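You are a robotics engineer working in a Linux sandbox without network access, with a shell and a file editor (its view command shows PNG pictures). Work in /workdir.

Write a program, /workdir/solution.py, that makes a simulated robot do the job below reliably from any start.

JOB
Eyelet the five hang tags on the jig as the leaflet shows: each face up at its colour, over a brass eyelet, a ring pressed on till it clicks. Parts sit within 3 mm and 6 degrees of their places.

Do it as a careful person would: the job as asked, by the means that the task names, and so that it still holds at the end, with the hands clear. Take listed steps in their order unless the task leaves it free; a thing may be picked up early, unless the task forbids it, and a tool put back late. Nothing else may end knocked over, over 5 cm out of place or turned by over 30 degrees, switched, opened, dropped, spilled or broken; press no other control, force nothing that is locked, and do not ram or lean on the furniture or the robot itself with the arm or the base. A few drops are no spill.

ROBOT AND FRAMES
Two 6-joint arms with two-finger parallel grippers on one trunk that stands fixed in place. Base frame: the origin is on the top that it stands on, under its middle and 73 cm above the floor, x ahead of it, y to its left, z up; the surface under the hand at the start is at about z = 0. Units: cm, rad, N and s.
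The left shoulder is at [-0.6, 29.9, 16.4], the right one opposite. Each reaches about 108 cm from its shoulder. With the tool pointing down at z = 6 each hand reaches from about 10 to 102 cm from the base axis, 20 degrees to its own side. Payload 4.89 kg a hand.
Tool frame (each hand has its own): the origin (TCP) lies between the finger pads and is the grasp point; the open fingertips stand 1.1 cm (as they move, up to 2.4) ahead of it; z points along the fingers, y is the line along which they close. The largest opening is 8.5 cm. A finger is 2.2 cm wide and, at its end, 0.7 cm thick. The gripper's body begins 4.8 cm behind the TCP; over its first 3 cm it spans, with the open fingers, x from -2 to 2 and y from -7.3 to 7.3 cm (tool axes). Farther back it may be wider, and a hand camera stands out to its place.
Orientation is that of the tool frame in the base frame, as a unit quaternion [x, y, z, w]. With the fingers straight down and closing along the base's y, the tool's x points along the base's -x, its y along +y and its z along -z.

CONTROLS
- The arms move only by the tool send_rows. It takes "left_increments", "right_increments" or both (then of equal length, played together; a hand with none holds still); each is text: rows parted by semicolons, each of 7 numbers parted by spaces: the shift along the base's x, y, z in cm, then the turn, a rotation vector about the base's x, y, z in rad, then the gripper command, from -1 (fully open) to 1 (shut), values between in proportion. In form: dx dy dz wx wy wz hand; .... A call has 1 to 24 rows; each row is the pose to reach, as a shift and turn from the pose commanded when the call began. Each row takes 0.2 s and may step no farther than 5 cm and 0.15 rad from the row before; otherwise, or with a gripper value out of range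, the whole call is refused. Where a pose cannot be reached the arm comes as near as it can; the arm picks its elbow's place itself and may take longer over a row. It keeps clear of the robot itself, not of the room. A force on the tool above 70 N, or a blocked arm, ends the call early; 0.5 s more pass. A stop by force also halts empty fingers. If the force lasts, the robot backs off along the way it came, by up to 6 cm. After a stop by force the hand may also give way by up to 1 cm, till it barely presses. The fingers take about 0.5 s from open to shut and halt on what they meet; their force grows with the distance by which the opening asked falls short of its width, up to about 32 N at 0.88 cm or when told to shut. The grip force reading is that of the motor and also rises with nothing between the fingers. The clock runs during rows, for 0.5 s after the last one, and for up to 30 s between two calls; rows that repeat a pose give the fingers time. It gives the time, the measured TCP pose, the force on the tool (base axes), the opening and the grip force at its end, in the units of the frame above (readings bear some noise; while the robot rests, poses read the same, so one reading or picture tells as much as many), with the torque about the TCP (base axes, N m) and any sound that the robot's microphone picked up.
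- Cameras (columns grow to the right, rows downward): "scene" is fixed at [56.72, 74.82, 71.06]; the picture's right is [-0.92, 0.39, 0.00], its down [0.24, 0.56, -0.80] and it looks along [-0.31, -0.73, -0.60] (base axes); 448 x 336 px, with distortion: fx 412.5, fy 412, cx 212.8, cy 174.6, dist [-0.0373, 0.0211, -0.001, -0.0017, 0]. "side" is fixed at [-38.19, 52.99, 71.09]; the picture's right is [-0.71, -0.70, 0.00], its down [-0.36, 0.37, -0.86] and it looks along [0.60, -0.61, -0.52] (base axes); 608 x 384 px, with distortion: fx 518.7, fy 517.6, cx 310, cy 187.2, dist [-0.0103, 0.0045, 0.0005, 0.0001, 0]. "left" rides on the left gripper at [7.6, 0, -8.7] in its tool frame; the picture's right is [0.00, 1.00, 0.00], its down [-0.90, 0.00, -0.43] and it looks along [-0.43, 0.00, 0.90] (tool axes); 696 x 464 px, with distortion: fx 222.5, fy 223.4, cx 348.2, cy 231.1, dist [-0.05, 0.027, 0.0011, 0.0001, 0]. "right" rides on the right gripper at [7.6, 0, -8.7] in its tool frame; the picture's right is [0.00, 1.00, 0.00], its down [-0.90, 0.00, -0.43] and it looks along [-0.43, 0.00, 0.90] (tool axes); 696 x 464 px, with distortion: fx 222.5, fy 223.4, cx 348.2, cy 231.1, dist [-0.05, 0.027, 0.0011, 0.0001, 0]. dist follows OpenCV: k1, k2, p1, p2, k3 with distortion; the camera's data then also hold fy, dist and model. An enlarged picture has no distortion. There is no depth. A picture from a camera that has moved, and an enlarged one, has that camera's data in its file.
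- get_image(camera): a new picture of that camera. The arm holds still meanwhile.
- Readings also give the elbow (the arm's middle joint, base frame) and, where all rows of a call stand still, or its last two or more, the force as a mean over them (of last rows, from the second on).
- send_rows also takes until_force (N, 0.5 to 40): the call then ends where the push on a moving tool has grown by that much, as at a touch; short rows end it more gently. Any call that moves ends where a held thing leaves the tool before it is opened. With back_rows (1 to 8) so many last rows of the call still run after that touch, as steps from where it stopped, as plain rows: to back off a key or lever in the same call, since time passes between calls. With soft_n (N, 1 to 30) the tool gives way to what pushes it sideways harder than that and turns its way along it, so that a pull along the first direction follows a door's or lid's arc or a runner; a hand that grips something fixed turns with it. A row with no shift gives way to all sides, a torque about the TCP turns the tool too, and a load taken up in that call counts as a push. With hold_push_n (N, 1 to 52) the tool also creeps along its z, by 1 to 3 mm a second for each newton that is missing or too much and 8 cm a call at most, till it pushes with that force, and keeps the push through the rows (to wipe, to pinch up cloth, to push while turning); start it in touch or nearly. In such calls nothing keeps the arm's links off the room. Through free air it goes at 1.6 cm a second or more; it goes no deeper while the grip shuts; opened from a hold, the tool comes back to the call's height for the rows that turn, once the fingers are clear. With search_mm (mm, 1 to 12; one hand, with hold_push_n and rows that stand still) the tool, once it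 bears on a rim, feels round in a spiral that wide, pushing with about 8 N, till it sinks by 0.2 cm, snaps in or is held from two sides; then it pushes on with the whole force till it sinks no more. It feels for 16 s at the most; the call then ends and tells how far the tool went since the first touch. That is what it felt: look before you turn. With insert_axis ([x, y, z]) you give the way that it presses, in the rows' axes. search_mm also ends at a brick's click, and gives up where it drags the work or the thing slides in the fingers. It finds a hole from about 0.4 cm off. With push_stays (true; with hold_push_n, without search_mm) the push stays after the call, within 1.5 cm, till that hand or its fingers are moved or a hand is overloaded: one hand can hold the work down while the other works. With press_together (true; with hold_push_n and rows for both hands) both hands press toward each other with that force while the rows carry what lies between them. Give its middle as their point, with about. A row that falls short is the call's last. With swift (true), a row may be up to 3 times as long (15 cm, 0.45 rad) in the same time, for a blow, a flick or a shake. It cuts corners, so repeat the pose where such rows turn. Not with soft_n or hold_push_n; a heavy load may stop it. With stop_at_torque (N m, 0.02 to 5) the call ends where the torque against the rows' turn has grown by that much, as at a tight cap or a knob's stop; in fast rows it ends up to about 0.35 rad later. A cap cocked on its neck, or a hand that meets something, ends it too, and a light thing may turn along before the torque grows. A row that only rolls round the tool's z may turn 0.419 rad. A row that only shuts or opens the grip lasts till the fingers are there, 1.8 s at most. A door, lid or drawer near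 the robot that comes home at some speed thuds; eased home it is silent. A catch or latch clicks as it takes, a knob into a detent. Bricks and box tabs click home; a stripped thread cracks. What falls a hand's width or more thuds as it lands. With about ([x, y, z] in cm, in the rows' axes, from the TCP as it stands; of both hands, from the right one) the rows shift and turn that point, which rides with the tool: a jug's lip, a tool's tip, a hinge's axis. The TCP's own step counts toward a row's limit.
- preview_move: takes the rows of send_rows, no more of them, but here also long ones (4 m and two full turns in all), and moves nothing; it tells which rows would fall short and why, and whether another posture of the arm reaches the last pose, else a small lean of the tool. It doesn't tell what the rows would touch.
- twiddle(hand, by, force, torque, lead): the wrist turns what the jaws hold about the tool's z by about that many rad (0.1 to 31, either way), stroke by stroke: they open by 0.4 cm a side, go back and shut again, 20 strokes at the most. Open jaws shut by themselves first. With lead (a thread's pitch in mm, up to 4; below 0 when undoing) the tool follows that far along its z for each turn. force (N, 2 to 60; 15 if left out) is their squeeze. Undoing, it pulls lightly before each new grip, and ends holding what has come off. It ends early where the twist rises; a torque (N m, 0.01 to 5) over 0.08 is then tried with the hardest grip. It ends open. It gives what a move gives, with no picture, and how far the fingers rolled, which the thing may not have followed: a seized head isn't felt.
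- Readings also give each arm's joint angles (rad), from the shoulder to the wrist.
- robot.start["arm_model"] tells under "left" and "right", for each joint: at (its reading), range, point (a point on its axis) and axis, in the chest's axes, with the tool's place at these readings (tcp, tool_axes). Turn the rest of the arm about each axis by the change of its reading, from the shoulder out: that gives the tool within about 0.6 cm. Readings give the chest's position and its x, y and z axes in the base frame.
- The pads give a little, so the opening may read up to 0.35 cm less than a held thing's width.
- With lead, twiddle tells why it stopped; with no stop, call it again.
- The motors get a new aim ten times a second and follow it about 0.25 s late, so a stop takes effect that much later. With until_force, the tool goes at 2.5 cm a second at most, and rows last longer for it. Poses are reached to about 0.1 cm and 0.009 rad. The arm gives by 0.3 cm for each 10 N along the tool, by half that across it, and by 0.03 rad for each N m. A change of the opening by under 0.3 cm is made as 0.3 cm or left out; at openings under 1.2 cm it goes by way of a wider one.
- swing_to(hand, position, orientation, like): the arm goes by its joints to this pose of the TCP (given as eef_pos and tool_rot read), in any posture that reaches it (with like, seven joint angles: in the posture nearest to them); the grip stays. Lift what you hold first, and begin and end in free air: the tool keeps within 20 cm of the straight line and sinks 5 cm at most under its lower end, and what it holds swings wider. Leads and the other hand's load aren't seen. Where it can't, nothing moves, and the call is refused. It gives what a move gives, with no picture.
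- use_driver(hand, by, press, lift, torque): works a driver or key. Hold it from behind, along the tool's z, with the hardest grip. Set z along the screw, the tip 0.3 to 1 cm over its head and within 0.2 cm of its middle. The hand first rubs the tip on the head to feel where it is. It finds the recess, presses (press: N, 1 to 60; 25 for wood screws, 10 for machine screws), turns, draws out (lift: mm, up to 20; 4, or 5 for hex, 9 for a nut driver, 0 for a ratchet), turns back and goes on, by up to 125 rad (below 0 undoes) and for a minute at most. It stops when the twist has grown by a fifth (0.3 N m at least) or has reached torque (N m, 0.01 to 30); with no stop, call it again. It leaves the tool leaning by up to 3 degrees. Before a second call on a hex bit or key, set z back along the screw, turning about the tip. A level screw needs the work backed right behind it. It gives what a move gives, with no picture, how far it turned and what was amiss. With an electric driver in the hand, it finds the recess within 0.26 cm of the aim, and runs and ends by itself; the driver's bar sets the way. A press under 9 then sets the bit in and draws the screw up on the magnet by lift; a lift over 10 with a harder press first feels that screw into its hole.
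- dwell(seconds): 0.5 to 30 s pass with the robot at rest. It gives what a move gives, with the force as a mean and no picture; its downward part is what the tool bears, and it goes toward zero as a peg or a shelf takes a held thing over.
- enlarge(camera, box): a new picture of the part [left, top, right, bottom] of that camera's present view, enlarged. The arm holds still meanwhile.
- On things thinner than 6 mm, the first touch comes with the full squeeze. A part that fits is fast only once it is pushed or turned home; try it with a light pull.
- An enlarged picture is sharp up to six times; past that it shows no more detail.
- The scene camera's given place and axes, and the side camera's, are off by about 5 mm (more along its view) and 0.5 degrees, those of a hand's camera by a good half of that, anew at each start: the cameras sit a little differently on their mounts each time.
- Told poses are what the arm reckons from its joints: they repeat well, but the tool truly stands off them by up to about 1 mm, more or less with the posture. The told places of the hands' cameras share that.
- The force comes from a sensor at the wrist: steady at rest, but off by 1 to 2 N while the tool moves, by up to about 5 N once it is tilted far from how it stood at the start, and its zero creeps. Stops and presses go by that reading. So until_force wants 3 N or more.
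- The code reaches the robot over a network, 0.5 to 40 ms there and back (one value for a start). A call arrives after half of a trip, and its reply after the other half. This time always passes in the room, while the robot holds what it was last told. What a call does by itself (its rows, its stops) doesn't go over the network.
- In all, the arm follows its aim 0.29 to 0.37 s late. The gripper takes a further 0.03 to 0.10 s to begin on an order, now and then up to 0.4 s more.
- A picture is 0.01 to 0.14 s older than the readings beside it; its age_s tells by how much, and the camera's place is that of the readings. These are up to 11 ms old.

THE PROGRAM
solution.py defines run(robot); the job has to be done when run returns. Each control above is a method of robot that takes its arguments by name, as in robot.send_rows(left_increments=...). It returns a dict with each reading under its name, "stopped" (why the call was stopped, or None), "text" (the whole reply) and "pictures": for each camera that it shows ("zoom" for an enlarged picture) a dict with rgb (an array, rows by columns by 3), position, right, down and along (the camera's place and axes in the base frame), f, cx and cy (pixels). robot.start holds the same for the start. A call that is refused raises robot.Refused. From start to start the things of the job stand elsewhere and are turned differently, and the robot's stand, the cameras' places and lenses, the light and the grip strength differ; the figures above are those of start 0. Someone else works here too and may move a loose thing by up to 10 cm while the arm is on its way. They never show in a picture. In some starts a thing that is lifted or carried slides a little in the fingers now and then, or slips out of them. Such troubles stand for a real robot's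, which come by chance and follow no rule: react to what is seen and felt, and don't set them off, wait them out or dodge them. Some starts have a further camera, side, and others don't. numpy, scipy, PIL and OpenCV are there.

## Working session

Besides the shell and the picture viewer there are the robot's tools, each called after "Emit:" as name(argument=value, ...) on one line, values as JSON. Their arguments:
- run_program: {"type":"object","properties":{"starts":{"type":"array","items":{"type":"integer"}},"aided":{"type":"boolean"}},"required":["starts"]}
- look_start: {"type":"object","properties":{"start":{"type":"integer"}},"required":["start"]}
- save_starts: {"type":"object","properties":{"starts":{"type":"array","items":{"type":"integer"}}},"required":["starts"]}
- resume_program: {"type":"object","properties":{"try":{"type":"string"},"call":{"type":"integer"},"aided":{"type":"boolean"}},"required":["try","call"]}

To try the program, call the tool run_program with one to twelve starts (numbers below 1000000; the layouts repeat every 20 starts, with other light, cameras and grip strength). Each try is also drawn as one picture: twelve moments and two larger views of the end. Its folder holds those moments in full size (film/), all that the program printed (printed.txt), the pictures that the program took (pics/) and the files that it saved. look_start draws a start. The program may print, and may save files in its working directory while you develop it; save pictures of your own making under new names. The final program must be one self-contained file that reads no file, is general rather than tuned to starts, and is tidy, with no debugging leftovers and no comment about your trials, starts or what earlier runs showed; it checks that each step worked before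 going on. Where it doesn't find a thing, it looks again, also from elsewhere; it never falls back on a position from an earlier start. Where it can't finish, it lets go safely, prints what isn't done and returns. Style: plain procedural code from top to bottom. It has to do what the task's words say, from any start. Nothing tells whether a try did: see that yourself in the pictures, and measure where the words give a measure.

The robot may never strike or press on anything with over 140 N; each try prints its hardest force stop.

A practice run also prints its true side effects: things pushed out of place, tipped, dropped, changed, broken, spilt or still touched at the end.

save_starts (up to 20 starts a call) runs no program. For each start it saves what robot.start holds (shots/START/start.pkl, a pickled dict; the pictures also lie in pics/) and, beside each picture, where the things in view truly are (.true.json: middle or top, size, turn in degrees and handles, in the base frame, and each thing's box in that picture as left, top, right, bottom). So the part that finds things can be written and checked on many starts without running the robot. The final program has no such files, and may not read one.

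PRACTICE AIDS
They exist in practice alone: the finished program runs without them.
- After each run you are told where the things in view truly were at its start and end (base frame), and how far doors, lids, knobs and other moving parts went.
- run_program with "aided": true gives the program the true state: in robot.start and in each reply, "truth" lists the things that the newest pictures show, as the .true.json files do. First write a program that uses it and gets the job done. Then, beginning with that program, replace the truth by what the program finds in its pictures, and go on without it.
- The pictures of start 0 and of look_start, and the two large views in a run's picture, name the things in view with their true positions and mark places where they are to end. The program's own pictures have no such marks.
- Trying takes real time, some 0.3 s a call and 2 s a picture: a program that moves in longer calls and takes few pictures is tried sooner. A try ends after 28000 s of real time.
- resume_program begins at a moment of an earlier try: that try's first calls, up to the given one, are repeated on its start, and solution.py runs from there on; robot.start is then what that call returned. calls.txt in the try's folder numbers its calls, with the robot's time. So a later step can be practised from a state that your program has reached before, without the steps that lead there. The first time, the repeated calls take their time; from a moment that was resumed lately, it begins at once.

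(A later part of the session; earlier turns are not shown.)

```bash
cd /workdir; cat dev/src/50_plan.py dev/src/60_find.py
```

```text
# ---------------------------------------------------------------- planning grips and routes

def hand_boxes(opening):
    """Lower and upper corners of boxes round the fingers, the body, the camera and the wrist, in the tool frame."""
    solids = gripper_solids(opening) + [block((-4, -4.5, -20), (4, 4.5, -8)), block((2, -4.5, -13), (10, 4.5, -6.8)),
                                        block((-6, -6, -31), (6, 6, -18))]
    return np.array([solid[1] for solid in solids]), np.array([solid[2] for solid in solids])


def clearance(tool, boxes, points):
    local = carry(inv(tool), points)
    local = local[((local > boxes[0].min(0) - 3) & (local < boxes[1].max(0) + 3)).all(1)][:, None]
    gaps = np.maximum(np.maximum(boxes[0] - local, local - boxes[1]), 0)
    return np.sqrt((gaps ** 2).sum(2).min(initial=9.0))


def lowest(tool, boxes):
    return tool[2, 3] + np.minimum(boxes[0] * tool[2, :3], boxes[1] * tool[2, :3]).sum(1).min()


def fixed_points(job):
    """Points on the leaflet and on the robot's own post and feet."""
    points = [job[hand]["foot"] + 7.5 * direction(a) + z * UP for hand in HANDS for a in around(24) for z in (1, 4, 7)]
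    points += [2.5 * direction(a) + z * UP for a in around(8) for z in range(1, 40, 2)]
    if job["leaflet"] is not None:
        face = [(z * LEAFLET_SLOPE, y, z) for z in np.arange(0, LEAFLET_H, 1.5)
                for y in np.linspace(-LEAFLET_HALF - 0.5, LEAFLET_HALF + 0.5, 25)]
        points += list(carry(job["leaflet"], face))
    return np.array(points)


def obstacle_points(job, skip=None, target=None):
    """Points on all that the hand has to keep clear of; at a target on the jig, the grip allows for what is there."""
    tops = [(x + dx, y, PIN_TOP) for x in STATION_X for dx, y in ((0, ANVIL_Y), (EAR_X, REST_Y), (-EAR_X, REST_Y))]
    on_jig = carry(job["jig"], np.vstack([jig_shape(job["laid"])["rims"][:, :3], tops]))
    if target is not None:
        on_jig = on_jig[(np.abs(carry(inv(target), on_jig)[:, :2] + (1.0, 0)) > (3.5, 3.0)).any(1)]
    loose = [carry(part["pose"], SHAPES[part["kind"]]["rims"][::2, :3]) for part in job["loose"] if part is not skip]
    bars = np.vstack([straight_rim(rectangle(x, 0, *BAR_HALF), -0.1, 1)[:, :3] for x in STAND_BARS])
    stands = [carry(home["pose"], bars) for home in job["homes"] if home["kind"] == "tag"]
    return np.vstack([fixed_points(job), on_jig, *loose, *stands])


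def heading(hand, wrist_bearing, wrist_reach):
    return wrist_bearing + SIDE[hand] * np.arcsin(WRIST_SIDE / max(wrist_reach, WRIST_SIDE))


def stance(job, hand, tool):
    """A tool pose in the arm's terms: the wrist's bearing and reach, the height, the roll, and the lean."""
    wrist = carry(tool, (0, 0, -WRIST_BACK)) - job[hand]["foot"]
    lean = lean_to(-tool[:3, 2])
    yaw, reach = tool_yaw(frame(turn=-lean) @ tool), np.hypot(*wrist[:2])
    roll = wrapped(yaw - heading(hand, bearing(wrist), reach))
    return np.array([bearing(wrist), reach, tool[2, 3], roll, *carry(spun(-yaw), lean)[:2]])


def tool_in(job, hand, held_stance):
    wrist_bearing, reach, height, roll, *lean = held_stance
    tool = spun(roll + heading(hand, wrist_bearing, reach)) @ frame(turn=(*lean, 0)) @ tool_pose((0, 0, 0), 0)
    tool[:3, 3] = job[hand]["foot"] + reach * direction(wrist_bearing) + WRIST_BACK * tool[:3, 2]
    tool[2, 3] = height
    return tool


def within_reach(job, hand, tool):
    _, reach, _, roll, *_ = stance(job, hand, tool)
    return WRIST_REACH[0] < reach < WRIST_REACH[1] and abs(roll) < ROLL_LIMIT


def routes(job, hand, start, goal):
    """Ways from start to goal that sweep round the arm's foot and never roll through the wrist's stop."""
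    hub = stance(job, hand, tool_pose((30, 14 * SIDE[hand], 0), 0))[:2]
    for height, by_hub in ((TRAVEL_Z, False), (TRAVEL_Z, True), (22.0, False), (22.0, True)):
        first, last = stance(job, hand, start), stance(job, hand, goal)
        first[2], last[2] = max(first[2], height), max(last[2], height)
        if not by_hub and height == TRAVEL_Z and np.linalg.norm(change(start, goal) / (2, 2, 9, .3, .3, .3)) < 1:
            yield [goal]
        stops = [first, *[np.r_[hub, end[2:]] for end in (first, last) if by_hub], last]
        poses = [tool_in(job, hand, first)]
        for a, b in zip(stops, stops[1:]):
            shares = np.linspace(0, 1, 41)
            fine = [tool_in(job, hand, a + share * (b - a)) for share in shares]
            steps = [np.linalg.norm(change(p, q) / (3.4, 3.4, 3.4, .135, .135, .135)) for p, q in zip(fine, fine[1:])]
            done = np.r_[0, np.cumsum(steps)]
            marks = np.interp(np.linspace(0, done[-1], int(done[-1]) + 2)[1:], done, shares)
            poses += [tool_in(job, hand, a + share * (b - a)) for share in marks]
        yield poses + [goal]


def passable(job, hand, poses):
    """Whether the robot itself finds every pose in reach."""
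    chosen = [poses[int(index)] for index in np.unique(np.linspace(0, len(poses) - 1, 24).round())]
    try:
        return "every row is in reach" in job["robot"].preview_move(**rows_for(job, hand, chosen))["text"]
    except job["robot"].Refused:
        return False


def clear_routes(job, hand, start, goal, load=None):
    """The routes on which the hand and its load keep clear of the leaflet and the robot's post and feet."""
    points, boxes = fixed_points(job), hand_boxes(job[hand]["opening"])
    if load is not None:
        body = carry(load["grip"], SHAPES[load["kind"]]["rims"][:, :3])
        boxes = np.vstack([boxes[0], body.min(0)]), np.vstack([boxes[1], body.max(0)])
    needed = min(1.0, 0.8 * clearance(start, boxes, points), 0.8 * clearance(goal, boxes, points))
    for poses in routes(job, hand, start, goal):
        if all(clearance(pose, boxes, points) >= needed for pose in poses):
            yield poses


def route_to(job, hand, goal, then=()):
    """A route to goal from which the poses in then can be reached too, or None."""
    if not all(within_reach(job, hand, pose) for pose in (goal, *then)):
        return None
    for poses in clear_routes(job, hand, job[hand]["aim"], goal, job[hand]["held"]):
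        if passable(job, hand, poses + list(then)):
            return poses
    return None


def park(job, hand):
    """Takes a hand up and out to its own side."""
    if not job[hand]["parked"]:
        poses = route_to(job, hand, tool_pose((38, 33 * SIDE[hand], 48), 0))
        job[hand]["parked"] = poses is not None and not move(job, hand, poses)


def other(hand):
    return HANDS[1 - HANDS.index(hand)]


def go_to(job, hand, goal):
    """Parks the other hand and takes this one to goal. Gives whether it arrived."""
    park(job, other(hand))
    poses = route_to(job, hand, goal)
    return poses is not None and not move(job, hand, poses)


def grip_on(kind, yaw, pitch):
    """The tool's pose in a part's frame. A leaning hand grips near the lower corner of its pads."""
    part = PARTS[kind]
    corner = min(1.0, 1.6 * abs(pitch))
    height = part["tips"] + (PAD_HALF - corner) * abs(np.sin(pitch))
    pad = (-np.sign(pitch) * corner, 0, finger_tip(part["width"]))
    return tool_pose((part["grip_x"], 0, height), yaw, pitch) @ inv(frame(pad))


def round_grips(part):
    """Ways to take an upright round part: the tool's pose, the part's pose in the tool's frame, the width, a cost."""
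    kind, pose, width = part["kind"], part["pose"], PARTS[part["kind"]]["width"]
    boxes = hand_boxes(width + 1.0)
    for yaw in around(16):
        for pitch, offset in [(pitch, 0.0) for pitch in PITCHES] + [(0.0, 0.6), (0.0, -0.6)]:
            tool = pose @ shifted(grip_on(kind, yaw, pitch), offset * direction(yaw))
            if lowest(tool, boxes) > foot_of(part)[2] + 0.05:
                yield dict(kind=kind, tool=tool, grip=inv(tool) @ pose, width=width, sink=0.0,
                           cost=2.5 * abs(pitch) + 0.7 * abs(offset))


def tag_grips(part):
    """Ways to take a tag by its long edges. Over something else, the hand sinks the last bit only as far as it can."""
    pose = part["pose"]
    # The hand follows only half of a sideways slant, so that the lower finger still gets down beside the tag.
    slant = np.arcsin(pose[2, 1]) / 2
    base = stepped(pose, (0, 0, -abs(slant) * TAG_W / 2, -slant, 0, 0))
    for yaw in around(2):
        for pitch in PITCHES[:5]:
            for back in (0.0, 1.0, 2.0, 3.0, 4.0):
                for sink in (0.0, 0.75):
                    tool = shifted(base @ shifted(grip_on("tag", yaw, pitch), (-back, 0, 0)), sink * UP)
                    yield dict(kind="tag", tool=tool, grip=inv(shifted(tool, -sink * UP)) @ pose, width=TAG_W,
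                               sink=sink, cost=3.5 * abs(pitch) + 0.25 * back + 1.5 * sink)


def righting_grips(part):
    """Ways to take an overturned round part by its widest place and to turn it up by leaning the hand over.

    Here grip is the frame that has to be set level. From a lean under 1.2 rad the part rights itself.
    """
    kind, pose = part["kind"], part["pose"]
    waist, body = carry(pose, (0, 0, WAIST[kind])), carry(pose, SHAPES[kind]["rims"][:, :3])
    pad, lean, toward = frame((0, 0, finger_tip(2 * RING_R) - 0.3)), tilt(pose), bearing(pose[:3, 2])
    for turn in around(16):
        yaw, sense = toward + turn, -np.sign(np.cos(turn))
        across = (body - waist) @ direction(yaw + np.pi / 2)
        middle = waist + (across.max() + across.min()) / 2 * direction(yaw + np.pi / 2)
        turnable = abs(np.sin(turn)) < 0.1 or lean > 2.9
        for back in (0.65, 0.45, 0.25, 0.0) if turnable else (0.0,):
            swing = min(lean, back + 0.7) * turnable
            tool = tool_pose(middle, yaw, -sense * back) @ inv(pad)
            level = pad @ inv(tool_pose(RING_R * UP, 0, sense * (swing - back)))
            yield dict(kind=kind, tool=tool, grip=level, width=np.ptp(across), sink=0.0, cost=4.0 * (1.35 - swing))


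def hover_over(tool):
    return shifted(tool, HOVER * UP)


def awkwardness(job, hand, tool, boxes, points):
    """What speaks against a pose: little room round the hand, or a wrist near its stop. Infinite if it won't do."""
    if not (within_reach(job, hand, tool) and within_reach(job, hand, hover_over(tool))):
        return np.inf
    room = clearance(tool, boxes, points)
    return np.inf if room < 0.12 else 0.25 / min(room, 1.2) + 0.05 * stance(job, hand, tool)[3] ** 2


def set_downs(job, hand, load, target, points):
    """Tool poses that bring a load to target: (awkwardness, pose), the best first."""
    boxes = hand_boxes(load["width"] + 0.7)
    tools = [target @ spun(angle) @ inv(load["grip"]) for angle in around(1 if load["kind"] == "tag" else 16)]
    rated = [(awkwardness(job, hand, tool, boxes, points), tool) for tool in tools]
    return sorted((pair for pair in rated if pair[0] < np.inf), key=lambda pair: pair[0])


def plan_grip(job, part, grips, target):
    """A hand, a route and one of the grips with which the part can be taken and then brought to target, or None."""
    points, end_points = obstacle_points(job, skip=part), obstacle_points(job, part, target)
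    near_hand = "left" if part["pose"][1, 3] > 0 else "right"
    options = []
    for grip in grips:
        tool, boxes = grip["tool"], hand_boxes(grip["width"] + 1.0)
        cost = grip["cost"] + 0.5 * np.linalg.norm(lean_to(-tool[:3, 2]))
        cost += sum(1.5 for failed in job["failed"] if apart(failed, tool) < 1.2 and abs(failed[:3, 1] @ tool[:3, 1]) > 0.85)
        options += [(cost + awkwardness(job, hand, tool, boxes, points) + 1.5 * (hand != near_hand), hand, grip)
                    for hand in HANDS]
    tries = dict.fromkeys(HANDS, 0)
    for cost, hand, grip in sorted(options, key=lambda option: option[0]):
        ends = set_downs(job, hand, grip, target, end_points) if tries[hand] < 14 and cost < np.inf else []
        if not ends:
            continue
        tries[hand] += 1
        park(job, other(hand))
        poses = route_to(job, hand, hover_over(grip["tool"]), [grip["tool"]])
        onward = (way + [end] for _, end in ends[:3]
                  for way in clear_routes(job, hand, hover_over(grip["tool"]), hover_over(end), grip))
        if poses is not None and any(passable(job, hand, poses + way) for way in onward):
            return hand, poses, grip
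    return None


def free_places(job, part):
    """Where a part can be set aside, the best first: a tag where it was found, others among the round parts."""
    if part["kind"] == "tag":
        return [home["pose"] for home in job["homes"] if home["station"] == part["station"]]
    homes = [foot_of(home) for home in job["homes"] if home["kind"] != "tag"]
    places = [(a + b) / 2 for index, a in enumerate(homes) for b in homes[index:]]
    points = obstacle_points(job, skip=part)
    room = [min(5.0, np.linalg.norm((points - place)[:, :2], axis=1).min()) for place in places]
    order = np.argsort([0.03 * np.linalg.norm(place - (30, 0, 0)) for place in places] - np.array(room))
    return [frame((*places[index][:2], MAT_H)) for index in order[:6]]


# ---------------------------------------------------------------- finding things

def load_solids(job, hand, view):
    held = job[hand]["held"]
    return [] if held is None else solids_at(SHAPES[held["kind"]]["solids"], view["tool"] @ held["grip"])


def patch_seen(job, view, jig, station, blockers=()):
    """The colour of a station's patch, or None where it is hidden."""
    points = carry(jig, grid(STATION_X[station] + PATCH_AT[0], PATCH_AT[1], 0.6, 0.4, 0.02))
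    return colour_at(view, points, solids_at(jig_shape(job["laid"])["solids"], jig) + list(blockers))


def jig_in(job, hand, view, guess, reach, turn):
    """The jig's pose in a view, within reach (cm) and turn (rad) of the guess, or None."""
    shape, exact, blockers = jig_shape(job["laid"]), jig_shape(job["laid"], False), load_solids(job, hand, view)
    guesses = [guess @ spun(angle) for angle in 0.035 * np.arange(-int(turn / 0.035), int(turn / 0.035) + 1)]
    rated = []
    for start in [guess] + [pose for _, pose in search(view, shape, guesses, reach, 3, blockers, count=3)]:
        score, pose = fit(view, shape, start, JIG_SPREAD, 0.7, blockers)
        # The stations look alike but for their colours, so a fit that is a station off must lose.
        if job[hand]["patches"] is not None:
            colours = [patch_seen(job, view, pose, station, blockers) for station in STATIONS]
            score -= 0.1 * sum(colour is not None and station_for(job, hand, colour) != station
                               for station, colour in enumerate(colours))
        rated.append((score - 0.08 * (apart(pose, guess) > 2 and reach < 20), pose))
    score, pose = max(rated, key=lambda pair: pair[0])
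    note("jig", view, score, pose, [pair[0] for pair in rated])
    return fit(view, exact, pose, JIG_SPREAD, 0.2, blockers)[1] if score > 0.55 else None


def find_jig(job, hand):
    """Looks for the jig from above, from one place after another."""
    for x, y, yaw in ((27, 0, 0), (27, -6, np.pi / 2), (27, 6, -np.pi / 2), (34, 0, 0)):
        if go_to(job, hand, tool_pose((x, y, 25), yaw)):
            pose = jig_in(job, hand, look(job, hand), frame((27, 0, MAT_H + PLATE_H)), 22, np.pi)
            if pose is not None:
                job["jig"] = pose
                return True
    return False


def find_leaflet(job, hand):
    if go_to(job, hand, tool_pose((42, 0, 30), 0)):
        view = look(job, hand)
        guesses = [frame((48, 0, MAT_H), (0, 0, angle)) for angle in np.linspace(-0.4, 0.4, 41)]
        score, pose = search(view, SHAPES["leaflet"], guesses, 14, 3)[0]
        note("leaflet", view, score, pose)
        job["leaflet"] = pose if score > 0.45 else None
    return job["leaflet"] is not None


def feel_plate(job, hand):
    """The height of the plate's middle as the fingertips feel it, or None."""
    job[hand]["opening"] = 1.2
    on_plate = job["jig"] @ frame((0, -0.3, finger_tip(1.2)))
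    yaw = tool_yaw(tool_now(job, hand))
    goal = tool_pose(on_plate[:3, 3] - 1.2 * UP, yaw)
    if not go_to(job, hand, shifted(goal, 4.5 * UP)):
        return None
    short = lower(job, hand, goal, UP, 2.4)
    height = tool_now(job, hand)[2, 3] - finger_tip(opening_now(job, hand))
    rise(job, hand, 5)
    return height if short > 0.15 else None


def calibrate(job, hand):
    """Finds how a camera truly sits on its hand: the jig must look the same from four sides, at the height felt."""
    arm, shape = job[hand], jig_shape(job["laid"], False)
    arm["opening"] = FULL_OPENING
    middle = job["jig"][:3, 3]
    ahead = heading(hand, bearing(middle - arm["foot"]), np.linalg.norm((middle - arm["foot"])[:2]))
    sightings = []
    for roll, height in ((2.3, 12), (0.8, 7), (-0.8, 12), (-2.3, 7)):
        if go_to(job, hand, tool_pose(middle + height * UP, ahead + SIDE[hand] * roll)):
            view = look(job, hand)
            pose = jig_in(job, hand, view, job["jig"], 2, 0.05)
            if pose is not None:
                sightings.append((view, pose, edge_pairs(view, shape, pose, 2)))
    height = feel_plate(job, hand) if len(sightings) >= 3 else None
    if height is None:
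        return False
    jig = shifted(job["jig"], (height - middle[2]) * UP)

    def misfit(trial):
        return np.concatenate([misfit_of(pairs, stepped(view["told"], trial[:6]), view["lens"], stepped(jig, trial[6:]))
                               for view, _, pairs in sightings])

    weights, unknowns = np.concatenate([pairs[3] for _, _, pairs in sightings]), np.zeros(12)
    for tolerance in (20, 3, 1):
        unknowns = solve(misfit, weights, unknowns, np.array((.3, .3, .5, .01, .01, .01, 2, 2, .01, .05, .05, .1)), tolerance)
    note("calibration", None, np.median(np.abs(misfit(unknowns))), unknowns, height)
    if np.median(np.abs(misfit(unknowns))) > 0.8:
        return False
    arm["mount_error"], job["jig"] = stepped(np.eye(4), unknowns[:6]), stepped(jig, unknowns[6:])
    arm["patches"] = patch_tints(job, sightings)
    return arm["patches"] is not None


def grid(x, y, half_x, half_y, z):
    return np.array([(x + dx, y + dy, z) for dx in np.linspace(-half_x, half_x, 7) for dy in np.linspace(-half_y, half_y, 5)])


def tint(colour):
    """Where a colour lies on the colour wheel; near 0 for white and grey."""
    red, green, blue = np.log(np.asarray(colour) + 15)
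    return np.array([red - (green + blue) / 2, (green - blue) * np.sqrt(0.75)])


def patch_tints(job, sightings):
    """The tint of each station's colour patch over several views, or None."""
    tints = []
    for station in STATIONS:
        colours = [patch_seen(job, view, pose, station) for view, pose, _ in sightings]
        seen = [tint(colour) for colour in colours if colour is not None]
        if not seen:
            return None
        tints.append(np.median(seen, axis=0))
    return np.array(tints)


def station_for(job, hand, colour):
    """The station whose patch is most like a tag's colour."""
    patches = job[hand]["patches"]
    tints = np.vstack([patches, tint(colour)]) - patches[np.linalg.norm(patches, axis=1).argmin()]
    tints /= np.linalg.norm(tints, axis=1, keepdims=True) + 0.15
    return int(np.linalg.norm(tints[:-1] - tints[-1], axis=1).argmin())


def resting(kind, place, lean, angle):
    """A round part over place that leans about the level axis at angle, its lowest point on the level of place."""
    shape = SHAPES[kind]
    pose = frame(turn=lean * direction(angle)) @ frame((0, 0, -shape["level"]))
    return shifted(pose, place - carry(pose, shape["rims"][:, :3])[:, 2].min() * UP)


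def foot_of(part):
    """The point on the ground under a part's middle."""
    shape = SHAPES[part["kind"]]
    middle = carry(part["pose"], (0, 0, shape["level"]))
    return np.r_[middle[:2], carry(part["pose"], shape["rims"][:, :3])[:, 2].min()]


def kind_by_colour(view, kind, pose):
    """The round part whose colour, brass or black, fills the outline at pose; None if that is hidden."""
    body = np.vstack([round_rim(radius, z, 1)[:, :3] for radius, z in FILLINGS[kind]])
    inside = colour_at(view, carry(pose, body), solids_at(SHAPES[kind]["solids"], pose))
    if inside is None:
        return None
    note("colour", None, kind, inside, inside[:2].mean() - inside[2])
    return "eyelet" if inside[:2].mean() - inside[2] > 20 + 0.12 * inside.mean() else "ring"


def round_part_in(view, kind, place, reach):
    """A round part near place, upright, leaning or overturned: its pose, or None."""
    shape, best = SHAPES[kind], (0.0, None)
    for lean, count, handicap in LEANS[kind]:
        if best[0] < 0.75:
            guess = search(view, shape, [resting(kind, place, lean, angle) for angle in around(count)], reach, 14)[0][1]
            score, pose = fit(view, shape, guess, (0.4, 0.4, 0.4, 0.2, 0.2, 1e-3), 0.17)
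            best = max(best, (score - handicap, pose), key=lambda pair: pair[0])
    score, pose = best
    if score > 0.3 and tilt(pose) < 0.07:
        score, pose = fit(view, shape, frame(pose[:3, 3]), (0.4, 0.4, 0.4, 1e-3, 1e-3, 1e-3), 0.06)
    note(kind, view, score, pose)
    if score < 0.55 or kind_by_colour(view, kind, pose) != kind:
        return None
    # A ring is alike either way up.
    return stepped(pose, (0, 0, RING_H, np.pi, 0, 0)) if kind == "ring" and pose[2, 2] < 0 else pose


def tag_in(view, guess, reach, blockers):
    """A tag near the guess, pointing either way, level or aslant: its pose, or None."""
    shape, best = SHAPES["tag"], (0.0, None)
    level, back = frame(middle_of("tag", guess), (0, 0, bearing(guess[:3, 0]))), frame(-middle_of("tag", np.eye(4)))
    for slant in [(roll, pitch, 0) for pitch in (0, 0.3, -0.3) for roll in (0, 0.4, -0.4)]:
        for turn in (0, np.pi):
            if best[0] < 0.85:
                guesses = [level @ spun(turn + angle) @ frame(turn=slant) @ back for angle in np.linspace(-.12, .12, 7)]
                start = search(view, shape, guesses, reach, 5, blockers)[0][1]
                score, pose = fit(view, shape, start, (0.4, 0.4, 0.5, 0.2, 0.1, 0.05), 0.4, blockers)
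                hole = fit(view, TAG_HOLE, pose, (0.05, 0.05, 0.05, 1e-3, 1e-3, 1e-3), 0.0, blockers)[0]
                best = max(best, (score * min(1.0, 0.4 + hole), pose), key=lambda pair: pair[0])
    note("tag", view, *best)
    return best[1] if best[0] > 0.7 else None


def tag_station(job, hand, view, pose, blockers):
    """The station to which the colour at a tag's pose belongs, or None where that is hidden."""
    colour = colour_at(view, carry(pose, grid(-3.5, 0, 4.2, 1.8, TAG_H)), blockers)
    return None if colour is None else station_for(job, hand, colour)


def tag_blockers(job, skip=None):
    """What may hide a tag, set a little low so that it doesn't hide one that lies on it."""
    solids = solids_at(jig_shape(job["laid"])["solids"], job["jig"])
    for part in job["loose"]:
        solids += solids_at(SHAPES["tag"]["solids"], part["pose"]) if part["kind"] == "tag" and part is not skip else []
    return solids_at(solids, frame(-0.15 * UP))


def look_closely(job, hand, kind, guess, skip=None):
    """An enlarged look at a loose part within a centimetre of the guess. Gives the part, or None."""
    view = look(job, hand, kind, guess, 1.3)
    if kind != "tag":
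        pose = round_part_in(view, kind, foot_of(dict(kind=kind, pose=guess)), 1.0)
        return None if pose is None else dict(kind=kind, pose=pose, station=None)
    blockers = tag_blockers(job, skip)
    pose = tag_in(view, guess, 1.0, blockers)
    station = None if pose is None else tag_station(job, hand, view, pose, blockers)
    return None if station is None else dict(kind=kind, pose=pose, station=station)


def spots(view, kind, masks):
    """Where a wide view shows something small that is brass or black, as the kind is: (strength, point) pairs."""
    scale, eye = 4, view["camera"][:3, 3]
    centre = np.r_[(eye[:2] + view["tool"][:2, 3]) / 2, MAT_H + 0.3]
    image, points, valid = plan_view(view, centre, 42 * scale, scale)
    tone = np.log(np.maximum(image, 0) + 12)
    sign = (tone[..., :2].mean(2) - tone[..., 2] if kind == "eyelet" else -tone.mean(2)).astype(np.float32)
    wide = cv2.getStructuringElement(cv2.MORPH_ELLIPSE, (4 * scale + 1,) * 2)
    masked = cv2.dilate(hidden(points.reshape(-1, 3), eye, masks).reshape(sign.shape).astype(np.uint8), None) > 0
    small = cv2.GaussianBlur(cv2.morphologyEx(sign, cv2.MORPH_TOPHAT, wide) * ~masked, (0, 0), 0.6 * scale)
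    peaks = (small == cv2.dilate(small, wide)) & (cv2.erode(valid.astype(np.uint8), wide) > 0) & (small > 0.15)
    return list(zip(small[peaks], points[peaks]))


def known_parts(job):
    """The kind and pose of each part that is accounted for."""
    return ([(part["kind"], part["pose"]) for part in job["loose"]]
            + [(kind, job["jig"] @ seat(station, kind)) for station, kind in job["laid"]])


def is_new(job, part, eye):
    """Whether a part is none of the known ones: a tag by its colour, a round part by where the eye sees it."""
    if part["kind"] == "tag":
        taken = [each["station"] for each in job["loose"]] + [station for station, kind in job["laid"] if kind == "tag"]
        return part["station"] not in [None] + taken
    sight = middle_of(part["kind"], part["pose"]) - eye
    return all(np.linalg.norm(np.cross(middle_of(kind, pose) - eye, sight)) > 1.3 * np.linalg.norm(sight)
               for kind, pose in known_parts(job) if kind == part["kind"])


def round_suspects(job, view, kind, jig_too):
    """Where a wide view may show a round part, on the table or else on top of the jig: (score, part) pairs."""
    eye, jig = view["camera"][:3, 3], solids_at(jig_shape(job["laid"])["solids"], job["jig"])
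    masks = solids_at([block((0, -LEAFLET_HALF - 1, -1), (20, LEAFLET_HALF + 1, 3))], job["leaflet"])
    masks += [] if jig_too else jig
    for each, pose in known_parts(job):
        if each != "tag" or not jig_too:
            masks += solids_at([block(*solid[1:3]) for solid in SHAPES[each]["solids"][:1]], pose)
    levels = np.arange(job["jig"][2, 3] + 1.5, MAT_H, -0.1)
    for strength, point in spots(view, kind, masks):
        ray = eye + np.outer((levels - eye[2]) / (point[2] - eye[2]), point - eye)
        ground = ray[np.argmax(np.r_[hidden(ray, eye, jig)[:-1], True])]
        place = ground + (ground - eye) * 0.4 / (ground[2] - eye[2]) - 0.4 * UP
        score, pose = search(view, SHAPES[kind], [frame(place)], 0.8, 7)[0]
        yield 1.5 * score * min(1.0, strength / 0.3), dict(kind=kind, pose=pose)


def tag_suspects(job, hand, view, jig_too):
    """Where a wide view may show a tag, low over the table or else on top of the jig: (score, part) pairs."""
    shape, eye, blockers = SHAPES["tag"], view["camera"][:3, 3], tag_blockers(job)
    for level in (MAT_H + STAND_H, job["jig"][2, 3] + 1.5)[:1 + jig_too]:
        guesses = [frame((*eye[:2], level), (0, 0, angle)) for angle in around(72)]
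        for _, guess in search(view, shape, guesses, 26, 3, count=20):
            score, pose = fit(view, shape, guess, (0.5, 0.5, 0.6, 0.15, 0.1, 0.1), 0.6, blockers)
            yield score - 0.15, dict(kind="tag", pose=pose, station=tag_station(job, hand, view, pose, blockers))


def middle_of(kind, pose):
    return carry(pose, ((TAG_NOSE - TAG_TAIL) / 2 if kind == "tag" else 0, 0, SHAPES[kind]["level"]))


def failures(job, part):
    """How often the hand has failed at the place where a part lies."""
    middle = frame(middle_of(part["kind"], part["pose"]))
    return sum(apart(failed, middle) < 0.5 * SHAPES[part["kind"]]["size"] + 1.0 for failed in job["failed"])


def missing(job, kind):
    """How many parts of a kind are neither on the jig nor known to lie somewhere."""
    return len(STATIONS) - sum(each == kind for each, _ in known_parts(job))


def note_parts(job, hand, view, kind, jig_too):
    """Takes a close look at what a wide view suggests, the likeliest first, and notes the parts that are new."""
    eye, tried = view["camera"][:3, 3], []
    rated = tag_suspects(job, hand, view, jig_too) if kind == "tag" else round_suspects(job, view, kind, jig_too)
    rated = sorted(rated, key=lambda pair: -pair[0])
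    note("suspects", view, kind, [(round(score, 2), guess["pose"][:3, 3]) for score, guess in rated])
    for score, guess in rated:
        middle = middle_of(kind, guess["pose"])
        worth = score > 0.45 and apart(guess["pose"], view["camera"]) < 30 and is_new(job, guess, eye)
        if worth and missing(job, kind) > 0 and len(tried) < 8 and all(np.linalg.norm(middle - at) > 1.5 for at in tried):
            tried.append(middle)
            part = look_closely(job, hand, kind, guess["pose"])
            if part is not None and is_new(job, part, eye):
                job["loose"].insert(0, part)


def survey(job, kinds, near=None):
    """Looks over the table, from one place after another, till all parts of these kinds are accounted for."""
    outlooks = OUTLOOKS
    if near is not None:
        outlooks = [(*near, yaw) for yaw in (0.0, 2.0, -2.0)] + sorted(OUTLOOKS, key=lambda at: np.hypot(*at[:2] - near))
    for x, y, yaw in outlooks:
        wanted = [kind for kind in kinds if missing(job, kind) > 0]
        hand = "left" if y > 0 else "right"
        job[hand]["opening"] = FULL_OPENING
        if wanted and go_to(job, hand, tool_pose((x, y, 22 if near is None else 17), yaw)):
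            view = look(job, hand)
            for kind in wanted:
                note_parts(job, hand, view, kind, near is not None)
```

```bash
cd /workdir; cat dev/src/70_steps.py dev/src/80_run.py
```

```text
# ---------------------------------------------------------------- taking parts

def forget(job, part):
    job["loose"] = [each for each in job["loose"] if each is not part]


def holding(job, hand):
    return job[hand]["held"] is not None and opening_now(job, hand) > job[hand]["opening"] + 0.3


def let_go(job, hand):
    """Opens just wide enough to free the part, and rises clear of it."""
    held, job[hand]["held"] = job[hand]["held"], None
    set_opening(job, hand, max(held["width"], opening_now(job, hand)) + 0.75)
    rise(job, hand, HOVER)


def take(job, part, hand, poses, grip):
    """Picks a loose part up as planned. Gives whether the hand holds it; the part stays noted only if it was seen."""
    kind, tool, width, was = part["kind"], grip["tool"], grip["width"], part["pose"]
    job[hand]["opening"] = width + 2.0
    if move(job, hand, poses):
        job["failed"].append(tool)
        return False
    seen = look_closely(job, hand, kind, was, part)
    if seen is not None and seen["station"] == part["station"]:
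        part["pose"] = seen["pose"] if kind == "tag" else turned_like(seen["pose"], was)
        if np.linalg.norm(change(was, part["pose"]) / (0.7, 0.7, 2, 0.15, 0.15, 0.15)) > 1:
            return False
    forget(job, part)
    tool = shifted(part["pose"] @ inv(was) @ tool, -grip["sink"] * UP)
    if part["pose"] is not was:
        job[hand]["opening"] = width + 1.0
        if not move(job, hand, [shifted(tool, 3 * UP)]) and lower(job, hand, tool, UP, 1.5) < PARTS[kind]["spare"]:
            in_hand = inv(tool_now(job, hand)) @ tool @ grip["grip"]
            job[hand]["held"] = dict(part, width=width, grip=shifted(in_hand, (0, -in_hand[1, 3], 0)))
            if abs(set_opening(job, hand, max(0.0, width - 0.9)) - width + 0.05) > 0.4:
                job[hand]["held"] = None
                set_opening(job, hand, width + 0.75)
        rise(job, hand, HOVER)
    if job[hand]["held"] is None:
        job["failed"].append(tool)
    return job[hand]["held"] is not None


def room_round(part, shift, points):
    """How much level room a part would have round it after a shift; less than none where things lie under it."""
    body = SHAPES[part["kind"]]["rims"][:, :3]
    near = points[(points[:, 2] > foot_of(part)[2] + 0.1) & (points[:, 2] < 6)]
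    level = frame(part["pose"][:3, 3] + shift, (0, 0, bearing(part["pose"][:3, 0])))
    local = carry(inv(level), near)[:, :2]
    return np.maximum(body[:, :2].min(0) - local, local - body[:, :2].max(0)).max(1).min(initial=1.8)


def slide_clear(job, part):
    """Slides a part that can't be gripped where it lies toward more room, under the shut fingertips."""
    kind, points = part["kind"], obstacle_points(job, skip=part)
    way = max((direction(angle) for angle in around(16)),
              key=lambda way: sum(room_round(part, reach * way, points) for reach in (1.0, 2.0, 3.0, 3.0)))
    top = middle_of(kind, part["pose"]) + (0.0 if kind == "tag" else SHAPES[kind]["level"]) * UP
    fingertips = dict(kind=None, grip=inv(tool_pose(finger_tip(0) * UP, 0)), width=0.0)
    job["failed"].append(frame(top))
    for hand in HANDS if top[1] > 0 else HANDS[::-1]:
        for _, tool in set_downs(job, hand, fingertips, frame(top + 0.5 * UP), points)[:3]:
            job[hand]["opening"] = 0.0
            if go_to(job, hand, hover_over(tool)):
                if lower(job, hand, shifted(tool, -1.2 * UP), UP, 2.4) > 0.15:
                    start = job[hand]["aim"]
                    play(job, hand, [start] * 3 + steps_through(start, [shifted(start, 3.0 * way)], 0.2), hold_push_n=5)
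                rise(job, hand, HOVER)
                forget(job, part)
                return


def see_grip(job, hand):
    """Measures how the held part lies between the pads. Gives whether it is seen there."""
    held = job[hand]["held"]
    kind, grip, shape = held["kind"], held["grip"], SHAPES[held["kind"]]
    if kind != "tag":
        grip = grip @ spun(bearing(grip[1, :3]) - np.pi / 2)
    view = look(job, hand, kind, tool_now(job, hand) @ grip, 0.8)
    expected, pivot = view["tool"] @ grip, frame(carry(inv(grip), (0, 0, finger_tip(held["width"]) - 0.5)))
    starts, spread = [expected], (0.4, 0.1, 0.3, 0.15 if kind == "tag" else 0.02, 0.3, 0.02)
    for pitches in ((0,), (-0.1, 0.1), (-0.2, -0.35, -0.5, -0.7), (0.2, 0.35, 0.5, 0.7)):
        guesses = [expected @ pivot @ frame(turn=(0, pitch, 0)) @ inv(pivot) for pitch in pitches]
        starts.append(search(view, shape, guesses, 1.0, 16)[0][1])
    fits = [fit(view, shape, start, spread, 0.15, expected=expected) for start in starts]
    score, pose = max(fits, key=lambda pair: pair[0])
    note("grip " + kind, view, score, pose, change(np.eye(4), inv(expected) @ pose), [pair[0] for pair in fits])
    if score > 0.42:
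        held["grip"] = inv(view["tool"]) @ pose
    return score > 0.42


# ---------------------------------------------------------------- laying parts on the jig

def laid_solids(job, station, kinds):
    return [solid for kind in kinds if (station, kind) in job["laid"]
            for solid in solids_at(SHAPES[kind]["solids"], job["jig"] @ seat(station, kind))]


def track_jig(job, hand):
    """Checks from where the hand stands that the jig is still in its place, and follows it if not."""
    was = job["jig"]
    pose = jig_in(job, hand, look(job, hand), was, 11, 0.04)
    if pose is None:
        find_jig(job, hand)
        return False
    job["jig"] = pose
    return apart(pose, was) < 1.0


def peg_of(kind):
    return "anvil" if kind == "eyelet" else "eyelet"


def peg_in_sight(job, hand, station, tool):
    """Whether the camera, with the hand at tool, sees past the held part to the peg that it goes over."""
    held = job[hand]["held"]
    shape, pose = SHAPES[peg_of(held["kind"])], job["jig"] @ seat(station, peg_of(held["kind"]))
    blockers = solids_at(gripper_solids(opening_now(job, hand), 0.2), tool)
    blockers += solids_at(SHAPES[held["kind"]]["solids"], tool @ held["grip"])
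    points = carry(pose, shape["rims"][::4, :3])
    camera = camera_at(job, hand, tool)
    pixels = to_pixels(camera, job[hand]["lens"], points)
    inside = ((pixels > 20) & (pixels < job[hand]["picture_size"] - 20)).all(1)
    return np.mean(inside & ~hidden(points, camera[:3, 3], blockers)) > 0.85


def see_seat(job, hand, station, kind):
    """Where a part is to go, measured on the pin or the eyelet that it goes over; None if that isn't there."""
    peg = peg_of(kind)
    expected, target = job["jig"] @ seat(station, peg), job["jig"] @ seat(station, kind)
    if not peg_in_sight(job, hand, station, tool_now(job, hand)):
        return target
    view = look(job, hand, peg, expected, 0.8)
    blockers = load_solids(job, hand, view) + laid_solids(job, station, ["tag"])
    guess = search(view, SHAPES[peg], [expected], 0.4, 30, blockers)[0][1]
    score, pose = fit(view, SHAPES[peg], guess, (0.2, 0.2, 0.06, 0.003, 0.003, 1e-3), 0.08, blockers, expected)
    note("seat " + peg, view, score, pose, change(expected, pose))
    return shifted(target, pose[:3, 3] - expected[:3, 3]) if score > 0.45 else None


def viewpoints(job, hand, station, tool):
    """Poses near the hover from which the peg can be seen, the nearest first, and last the hover itself."""
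    forward = direction(tool_yaw(tool))
    aside = np.cross(UP, forward)
    aside *= 1 if (job["jig"][:3, 3] - tool[:3, 3]) @ aside > 0 else -1
    shifts = [(0, 0), (-2, 0), (0, 5.5), (0, -5.5), (3, 5.5), (3, -5.5), (0, 7), (0, -7)]
    poses = [shifted(hover_over(tool), a * forward + b * aside) for a, b in shifts]
    return [pose for pose in poses if peg_in_sight(job, hand, station, pose)] + [hover_over(tool)]


def bring(job, hand, station, skip=0):
    """Carries the held part to where its seat can be seen; skip picks another side. Gives whether it got there."""
    target = job["jig"] @ seat(station, job[hand]["held"]["kind"])
    tools = [tool for _, tool in set_downs(job, hand, job[hand]["held"], target, obstacle_points(job, target=target))]
    for tool in (tools[skip:] + tools[:skip])[:10]:
        for stop in viewpoints(job, hand, station, tool):
            poses = route_to(job, hand, stop, [hover_over(tool), tool])
            if poses is not None:
                return not move(job, hand, poses)
    return False


def thread(job, hand, target, feel):
    """Lowers the held part over its peg, feeling round for it if asked. Gives whether it may be let go."""
    kind, grip = job[hand]["held"]["kind"], job[hand]["held"]["grip"]
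    depth, axis = PARTS[kind]["peg"] - PARTS[kind]["seat"], target[:3, 2]
    goal = (target if kind == "tag" else turned_like(target, tool_now(job, hand) @ grip)) @ inv(grip)
    if move(job, hand, [hover_over(goal), shifted(goal, (depth + 1.2) * axis)], stride=2.0):
        return False
    short = lower(job, hand, shifted(goal, -0.15 * axis), axis, depth + 0.55) - 0.15
    note("thread", None, kind, short, change(goal, tool_now(job, hand)))
    if feel and abs(short - depth) < 0.35 and holding(job, hand):
        play(job, hand, [job[hand]["aim"]] * 3, hold_push_n=8, search_mm=3, insert_axis=list(-axis))
        short = (tool_now(job, hand)[:3, 3] - goal[:3, 3]) @ axis
        note("felt", None, kind, short, change(goal, tool_now(job, hand)))
    if short < depth - 0.3:
        return True
    rise(job, hand, HOVER)
    return False


def seated(job, hand, station, kind):
    """The pose of a part that the hand's camera shows in its seat, or None."""
    expected, shape = job["jig"] @ seat(station, kind), SHAPES[kind]
    view = look(job, hand, kind, expected, 0.9)
    blockers = laid_solids(job, station, list(PARTS)[list(PARTS).index(kind) + 1:])
    guess = search(view, shape, [expected], 0.6, 10 if kind == "tag" else 20, blockers)[0][1]
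    spread = (0.3, 0.3, 0.15, 0.05, 0.05, 0.05 if kind == "tag" else 1e-3)
    score, pose = fit(view, shape, guess, spread, 0.12, blockers, expected)
    off = change(np.eye(4), inv(expected) @ pose)
    note("seated " + kind, view, score, pose, off)
    limits = (0.5, 0.5, 0.4, 0.1, 0.06, 0.06) if kind == "tag" else (0.5, 0.5, 0.4, 0.12, 0.12, 1.0)
    right_colour = kind == "tag" or kind_by_colour(view, kind, pose) == kind
    return pose if score > 0.5 and right_colour and (np.abs(off) < limits).all() else None


def stand_over(job, hand, station, turn=0.0):
    """Brings an empty, upright hand over a station, this one if it can, about turn from how it stands.

    Gives the hand that stands there, or None.
    """
    target = job["jig"] @ seat(station, "ring")
    points, yaw = obstacle_points(job, target=target), tool_yaw(tool_now(job, hand)) + turn
    as_if = dict(kind="ring", grip=inv(grip_on("ring", 0, 0)), width=2 * RING_R)
    for each in (hand, other(hand)):
        options = set_downs(job, each, as_if, turned_like(target, spun(yaw)), points)
        options.sort(key=lambda pair: pair[0] + 0.5 * abs(wrapped(tool_yaw(pair[1]) - yaw)))
        for _, tool in options[:8]:
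            park(job, other(each))
            poses = route_to(job, each, hover_over(tool), [tool])
            if poses is not None:
                job[each]["opening"] = 5.2
                return None if move(job, each, poses) else each
    return None


def confirm(job, hand, station, kind):
    """Whether a part sits in its seat, as seen from where the hand is or else from another side."""
    if seated(job, hand, station, kind) is not None:
        return True
    hand = stand_over(job, hand, station, 1.6)
    if hand is not None:
        track_jig(job, hand)
    return hand is not None and seated(job, hand, station, kind) is not None


def set_aside(job, hand):
    """Sets the held part down in a free place, or else where the hand is."""
    held, points = job[hand]["held"], obstacle_points(job)
    tools = (tool for place in free_places(job, held) for _, tool in set_downs(job, hand, held, place, points)[:5])
    for tool in tools:
        poses = route_to(job, hand, hover_over(tool), [tool])
        if poses is not None:
            move(job, hand, poses)
            break
    if holding(job, hand):
        lower(job, hand, shifted(job[hand]["aim"], -carry(job[hand]["aim"] @ held["grip"], 0.3 * UP)[2] * UP), UP, 2.6)
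    let_go(job, hand)


def lay(job, hand, station):
    """Lays the held part in its seat, and ends with an empty hand. Gives whether the part sits there."""
    kind, misses, tracked = job[hand]["held"]["kind"], 0, False
    for _ in range(7):
        there = holding(job, hand) and bring(job, hand, station, 3 * misses)
        if not holding(job, hand):
            break
        if there and not tracked and not track_jig(job, hand):
            tracked = True
            continue
        target = see_seat(job, hand, station, kind) if there and see_grip(job, hand) else None
        if target is not None and (thread(job, hand, target, misses > 0) or not holding(job, hand)):
            let_go(job, hand)
            return confirm(job, hand, station, kind)
        misses, tracked = misses + 1, False
        if misses == 4:
            break
    if holding(job, hand):
        set_aside(job, hand)
    else:
        job[hand]["held"] = None
    return False


def press(job, hand, station):
    """Presses a ring with the shut fingertips, harder step by step, till it clicks. Gives whether it did."""
    clicks = job["clicks"]
    for attempt in range(3):
        hand = stand_over(job, hand, station, 1.2 * attempt)
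        if hand is None:
            return False
        if attempt:
            track_jig(job, hand)
        ring = seated(job, hand, station, "ring")
        if ring is None:
            continue
        axis, top = job["jig"][:3, 2], ring[:3, 3] + (RING_H + finger_tip(0)) * job["jig"][:3, 2]
        goal = frame(top, lean_to(axis)) @ tool_pose((0, 0, 0), tool_yaw(tool_now(job, hand)))
        set_opening(job, hand, 0.0)
        move(job, hand, [shifted(goal, 2 * axis)])
        idle, depth = np.array(job["reading"][hand + "_force"]), 0.0
        short = lower(job, hand, shifted(goal, -0.7 * axis), axis, 1.4) - 0.7
        touch = job[hand]["aim"]
        while abs(short) < 0.55 and job["clicks"] == clicks and depth < 3.2:
            push = (job["reading"][hand + "_force"] - idle) @ axis
            if push > PRESS_LIMIT - 3:
                break
            depth += min(12.0, PRESS_LIMIT - push) * GIVE
            if play(job, hand, steps_through(job[hand]["aim"], [shifted(touch, -depth * axis)], 0.2), pressing=True):
                break
        note("press", None, station, short, depth, job["reading"][hand + "_force"], job["clicks"] - clicks)
        play(job, hand, steps_through(job[hand]["aim"], [shifted(touch, 0.4 * axis)], 0.25))
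        rise(job, hand, HOVER - 1)
        if job["clicks"] > clicks:
            return True
    return False


# ---------------------------------------------------------------- the job

def prepare(job):
    """Clears the hands, finds the leaflet and the jig, and calibrates both cameras. Gives whether all that worked."""
    for hand in HANDS:
        tool = tool_now(job, hand)
        move(job, hand, [shifted(tool, (40 - tool[2, 3]) * UP), tool_pose((38, tool[1, 3], 40), 0)])
    if not any(find_leaflet(job, hand) for hand in HANDS):
        return False
    return all(any(find_jig(job, hand) and calibrate(job, hand) for _ in range(3)) for hand in HANDS)


def fill(job, station, kind):
    """Fetches a part for a station and lays it there. Gives the hand that did it, or None."""
    lost_at = None
    for _ in range(12):
        if lost_at is not None or not parts_for(job, station, kind):
            survey(job, [kind], lost_at)
        parts = parts_for(job, station, kind)
        if not parts:
            return None
        part, target = parts[0], job["jig"] @ seat(station, kind)
        overturned = kind != "tag" and tilt(part["pose"]) > 0.7
        if overturned:
            grips, target = righting_grips(part), free_places(job, part)[failures(job, part) % 6]
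        else:
            grips = tag_grips(part) if kind == "tag" else round_grips(part)
        plan, last_seen = plan_grip(job, part, grips, target), part["pose"]
        if failures(job, part) % 2 and (plan is None or kind == "tag" and tilt(part["pose"]) > 0.1):
            slide_clear(job, part)
        elif plan is None:
            job["failed"].append(frame(middle_of(kind, part["pose"])))
        elif take(job, part, *plan):
            hand = plan[0]
            if overturned:
                set_aside(job, hand)
            elif lay(job, hand, station):
                job["laid"].add((station, kind))
                return hand
            last_seen = tool_now(job, hand)
        lost_at = last_seen[:2, 3] if missing(job, kind) > 0 else None
    return None


def parts_for(job, station, kind):
    """The loose parts that would do, but for a tag under another. The one found last may lie in the way: it is first."""
    parts = [part for part in job["loose"] if part["kind"] == kind and part["station"] in (None, station)]
    if kind == "tag":
        face = grid(-3.4, 0, 4.7, 1.9, TAG_H + 0.1)
        parts = [part for part in parts
                 if not hidden(carry(part["pose"], face), 1e3 * UP, tag_blockers(job, part)).any()]
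    return sorted(parts, key=lambda part: failures(job, part))


def run(robot):
    job = new_job(robot)
    if prepare(job):
        survey(job, ["tag", "eyelet", "ring"])
        job["homes"] = [dict(part) for part in job["loose"]]
        below = None
        for kind in PARTS:
            # A second round takes up what had to wait for its neighbours.
            for station in [*STATIONS, *STATIONS]:
                if (station, kind) not in job["laid"] and (below is None or (station, below) in job["laid"]):
                    clicks = job["clicks"]
                    hand = fill(job, station, kind)
                    if kind == "ring" and hand is not None and (job["clicks"] > clicks or press(job, hand, station)):
                        job["pressed"].add(station)
            below = kind
    for hand in HANDS:
        park(job, hand)
    for station in STATIONS:
        undone = [kind + " not laid" for kind in PARTS if (station, kind) not in job["laid"]]
        if station not in job["pressed"]:
            print("Not done at station %d: %s" % (station + 1, ", ".join(undone + ["ring not pressed home"])))
```

Emit:
run_program(starts=[7])

```text
start 7: the program ran to its end; ended at 1178 s after 1008 calls; force stops 0; side effects: none; picture: runs/015_start7/film.png
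truly, at the start (base frame, cm): eyelet jig middle [24.3, -8.4, 2.1], turned 174.0 degrees; brass eyelet middle [10.4, -19.5, 0.6], turned -89.0 degrees; red hang tag middle [23.8, 28.2, 1.6], turned -87.0 degrees; brass eyelet middle [8.8, -29.5, 0.6], turned 117.0 degrees; yellow hang tag middle [36.8, 21.0, 1.6], turned -92.0 degrees; brass eyelet middle [4.6, -29.6, 0.6], turned 92.0 degrees; green hang tag middle [23.8, 35.4, 1.6], turned -88.0 degrees; brass eyelet middle [26.3, -22.5, 1.2], turned -90.0 degrees; blue hang tag middle [23.8, 21.0, 1.6], turned -93.0 degrees; brass eyelet middle [26.3, -28.0, 1.2], turned -90.0 degrees; white hang tag middle [36.8, 28.2, 1.6], turned -89.0 degrees; black snap ring middle [30.4, -22.5, 1.1], turned 150.0 degrees; black snap ring middle [31.0, -29.1, 1.1], turned 125.0 degrees; black snap ring middle [32.0, -35.9, 1.1], turned 91.0 degrees; black snap ring middle [40.7, -20.5, 1.1], turned 33.0 degrees; black snap ring middle [36.7, -27.0, 1.1], turned 86.0 degrees
truly, at the end (base frame, cm): eyelet jig middle [24.3, -8.4, 2.1], turned 174.0 degrees; brass eyelet middle [23.8, -12.2, 3.5], turned -100.0 degrees; red hang tag middle [33.5, 5.3, 0.7], turned -155.0 degrees; brass eyelet middle [30.2, -12.9, 3.5], turned 88.0 degrees; yellow hang tag middle [30.6, -9.5, 3.2], turned 172.0 degrees; brass eyelet middle [36.6, -13.6, 3.6], turned 40.0 degrees; green hang tag middle [24.3, -8.8, 3.2], turned 174.0 degrees; brass eyelet middle [17.5, -11.5, 3.4], turned -132.0 degrees; blue hang tag middle [17.9, -8.0, 3.1], turned 173.0 degrees; brass eyelet middle [11.2, -10.7, 3.4], turned -29.0 degrees; white hang tag middle [11.6, -7.2, 3.1], turned 173.0 degrees; black snap ring middle [30.2, -12.9, 3.8], turned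 167.0 degrees; black snap ring middle [11.2, -10.7, 3.6], turned 147.0 degrees; black snap ring middle [23.8, -12.2, 3.7], turned 106.0 degrees; black snap ring middle [40.7, -20.5, 1.1], turned 33.0 degrees; black snap ring middle [17.5, -11.5, 3.7], turned 86.0 degrees
Not done at station 1: tag not laid, ring not laid, ring not pressed home
```

```bash
cd /workdir; cat dev/story.py; python3 dev/story.py runs/015_start7 | cut -c1-220 | head -220
```

```text
# story.py RUN [fill prefix...] : condensed account of the recovery steps
import sys,re
L=open('/workdir/runs/%s/log.txt'%sys.argv[1]).read().split('\n'); want=sys.argv[2:]; on=False
def pz(l):
    m=re.search(r'<\[([^\]]*)\] \[([^\]]*)\]>',l)
    if not m: return ''
    import numpy as np
    from scipy.spatial.transform import Rotation as R
    p=[float(x) for x in m.group(1).split()]; r=R.from_rotvec([float(x) for x in m.group(2).split()]).as_matrix()
    return '(%.1f %.1f %.2f t%.2f)'%(*p,np.arccos(np.clip(r[2,2],-1,1)))
out=[]
for l in L:
    if l.startswith('> fill'):
        on=not want or any(l[7:].replace(' ','').startswith(w) or l[9:].startswith(w) for w in want)
        if on: out.append('\n'+l[7:]+':')
        continue
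    if not on: continue
    w=l.split()
    if not w: continue
    if 'DROPPED' in l: out.append('DROP'+l[l.index('['):l.index(']')+1].replace('  ',' '))
    elif 'left the tool' in l: out.append('SLIP@'+w[0])
    elif w[0] in('eyelet','ring','tag'): out.append('%s=%s%s'%(w[1],w[2][1:4],pz(l) if float(w[2])>0.5 else ''))
    elif w[0]=='suspects': out.append('[look %s]'%w[1])
    elif w[0]=='<' and w[1] in('take','lay','press'): out.append('%s:%s@%s'%(w[1],w[2][0],w[-1]))
    elif w[0]=='>' and w[1] in('set_aside','slide_clear'): out.append(w[1].upper())
    elif w[0] in('grip','seated','seat') and float(w[3])<0.6: out.append('%s!%s=%s'%(w[0],w[2],w[3][1:4]))
    elif w[0] in('thread','felt') and abs(float(w[2]))>0.25: out.append('%s!%s'%(w[0],w[2]))
print(' '.join(out))Traceback (most recent call last):
  File "/workdir/dev/story.py", line 3, in <module>
    L=open('/workdir/runs/%s/log.txt'%sys.argv[1]).read().split('\n'); want=sys.argv[2:]; on=False
      ~~~~^^^^^^^^^^^^^^^^^^^^^^^^^^^^^^^^^^^^^^^^
FileNotFoundError: [Errno 2] No such file or directory: '/workdir/runs/runs/015_start7/log.txt'
```

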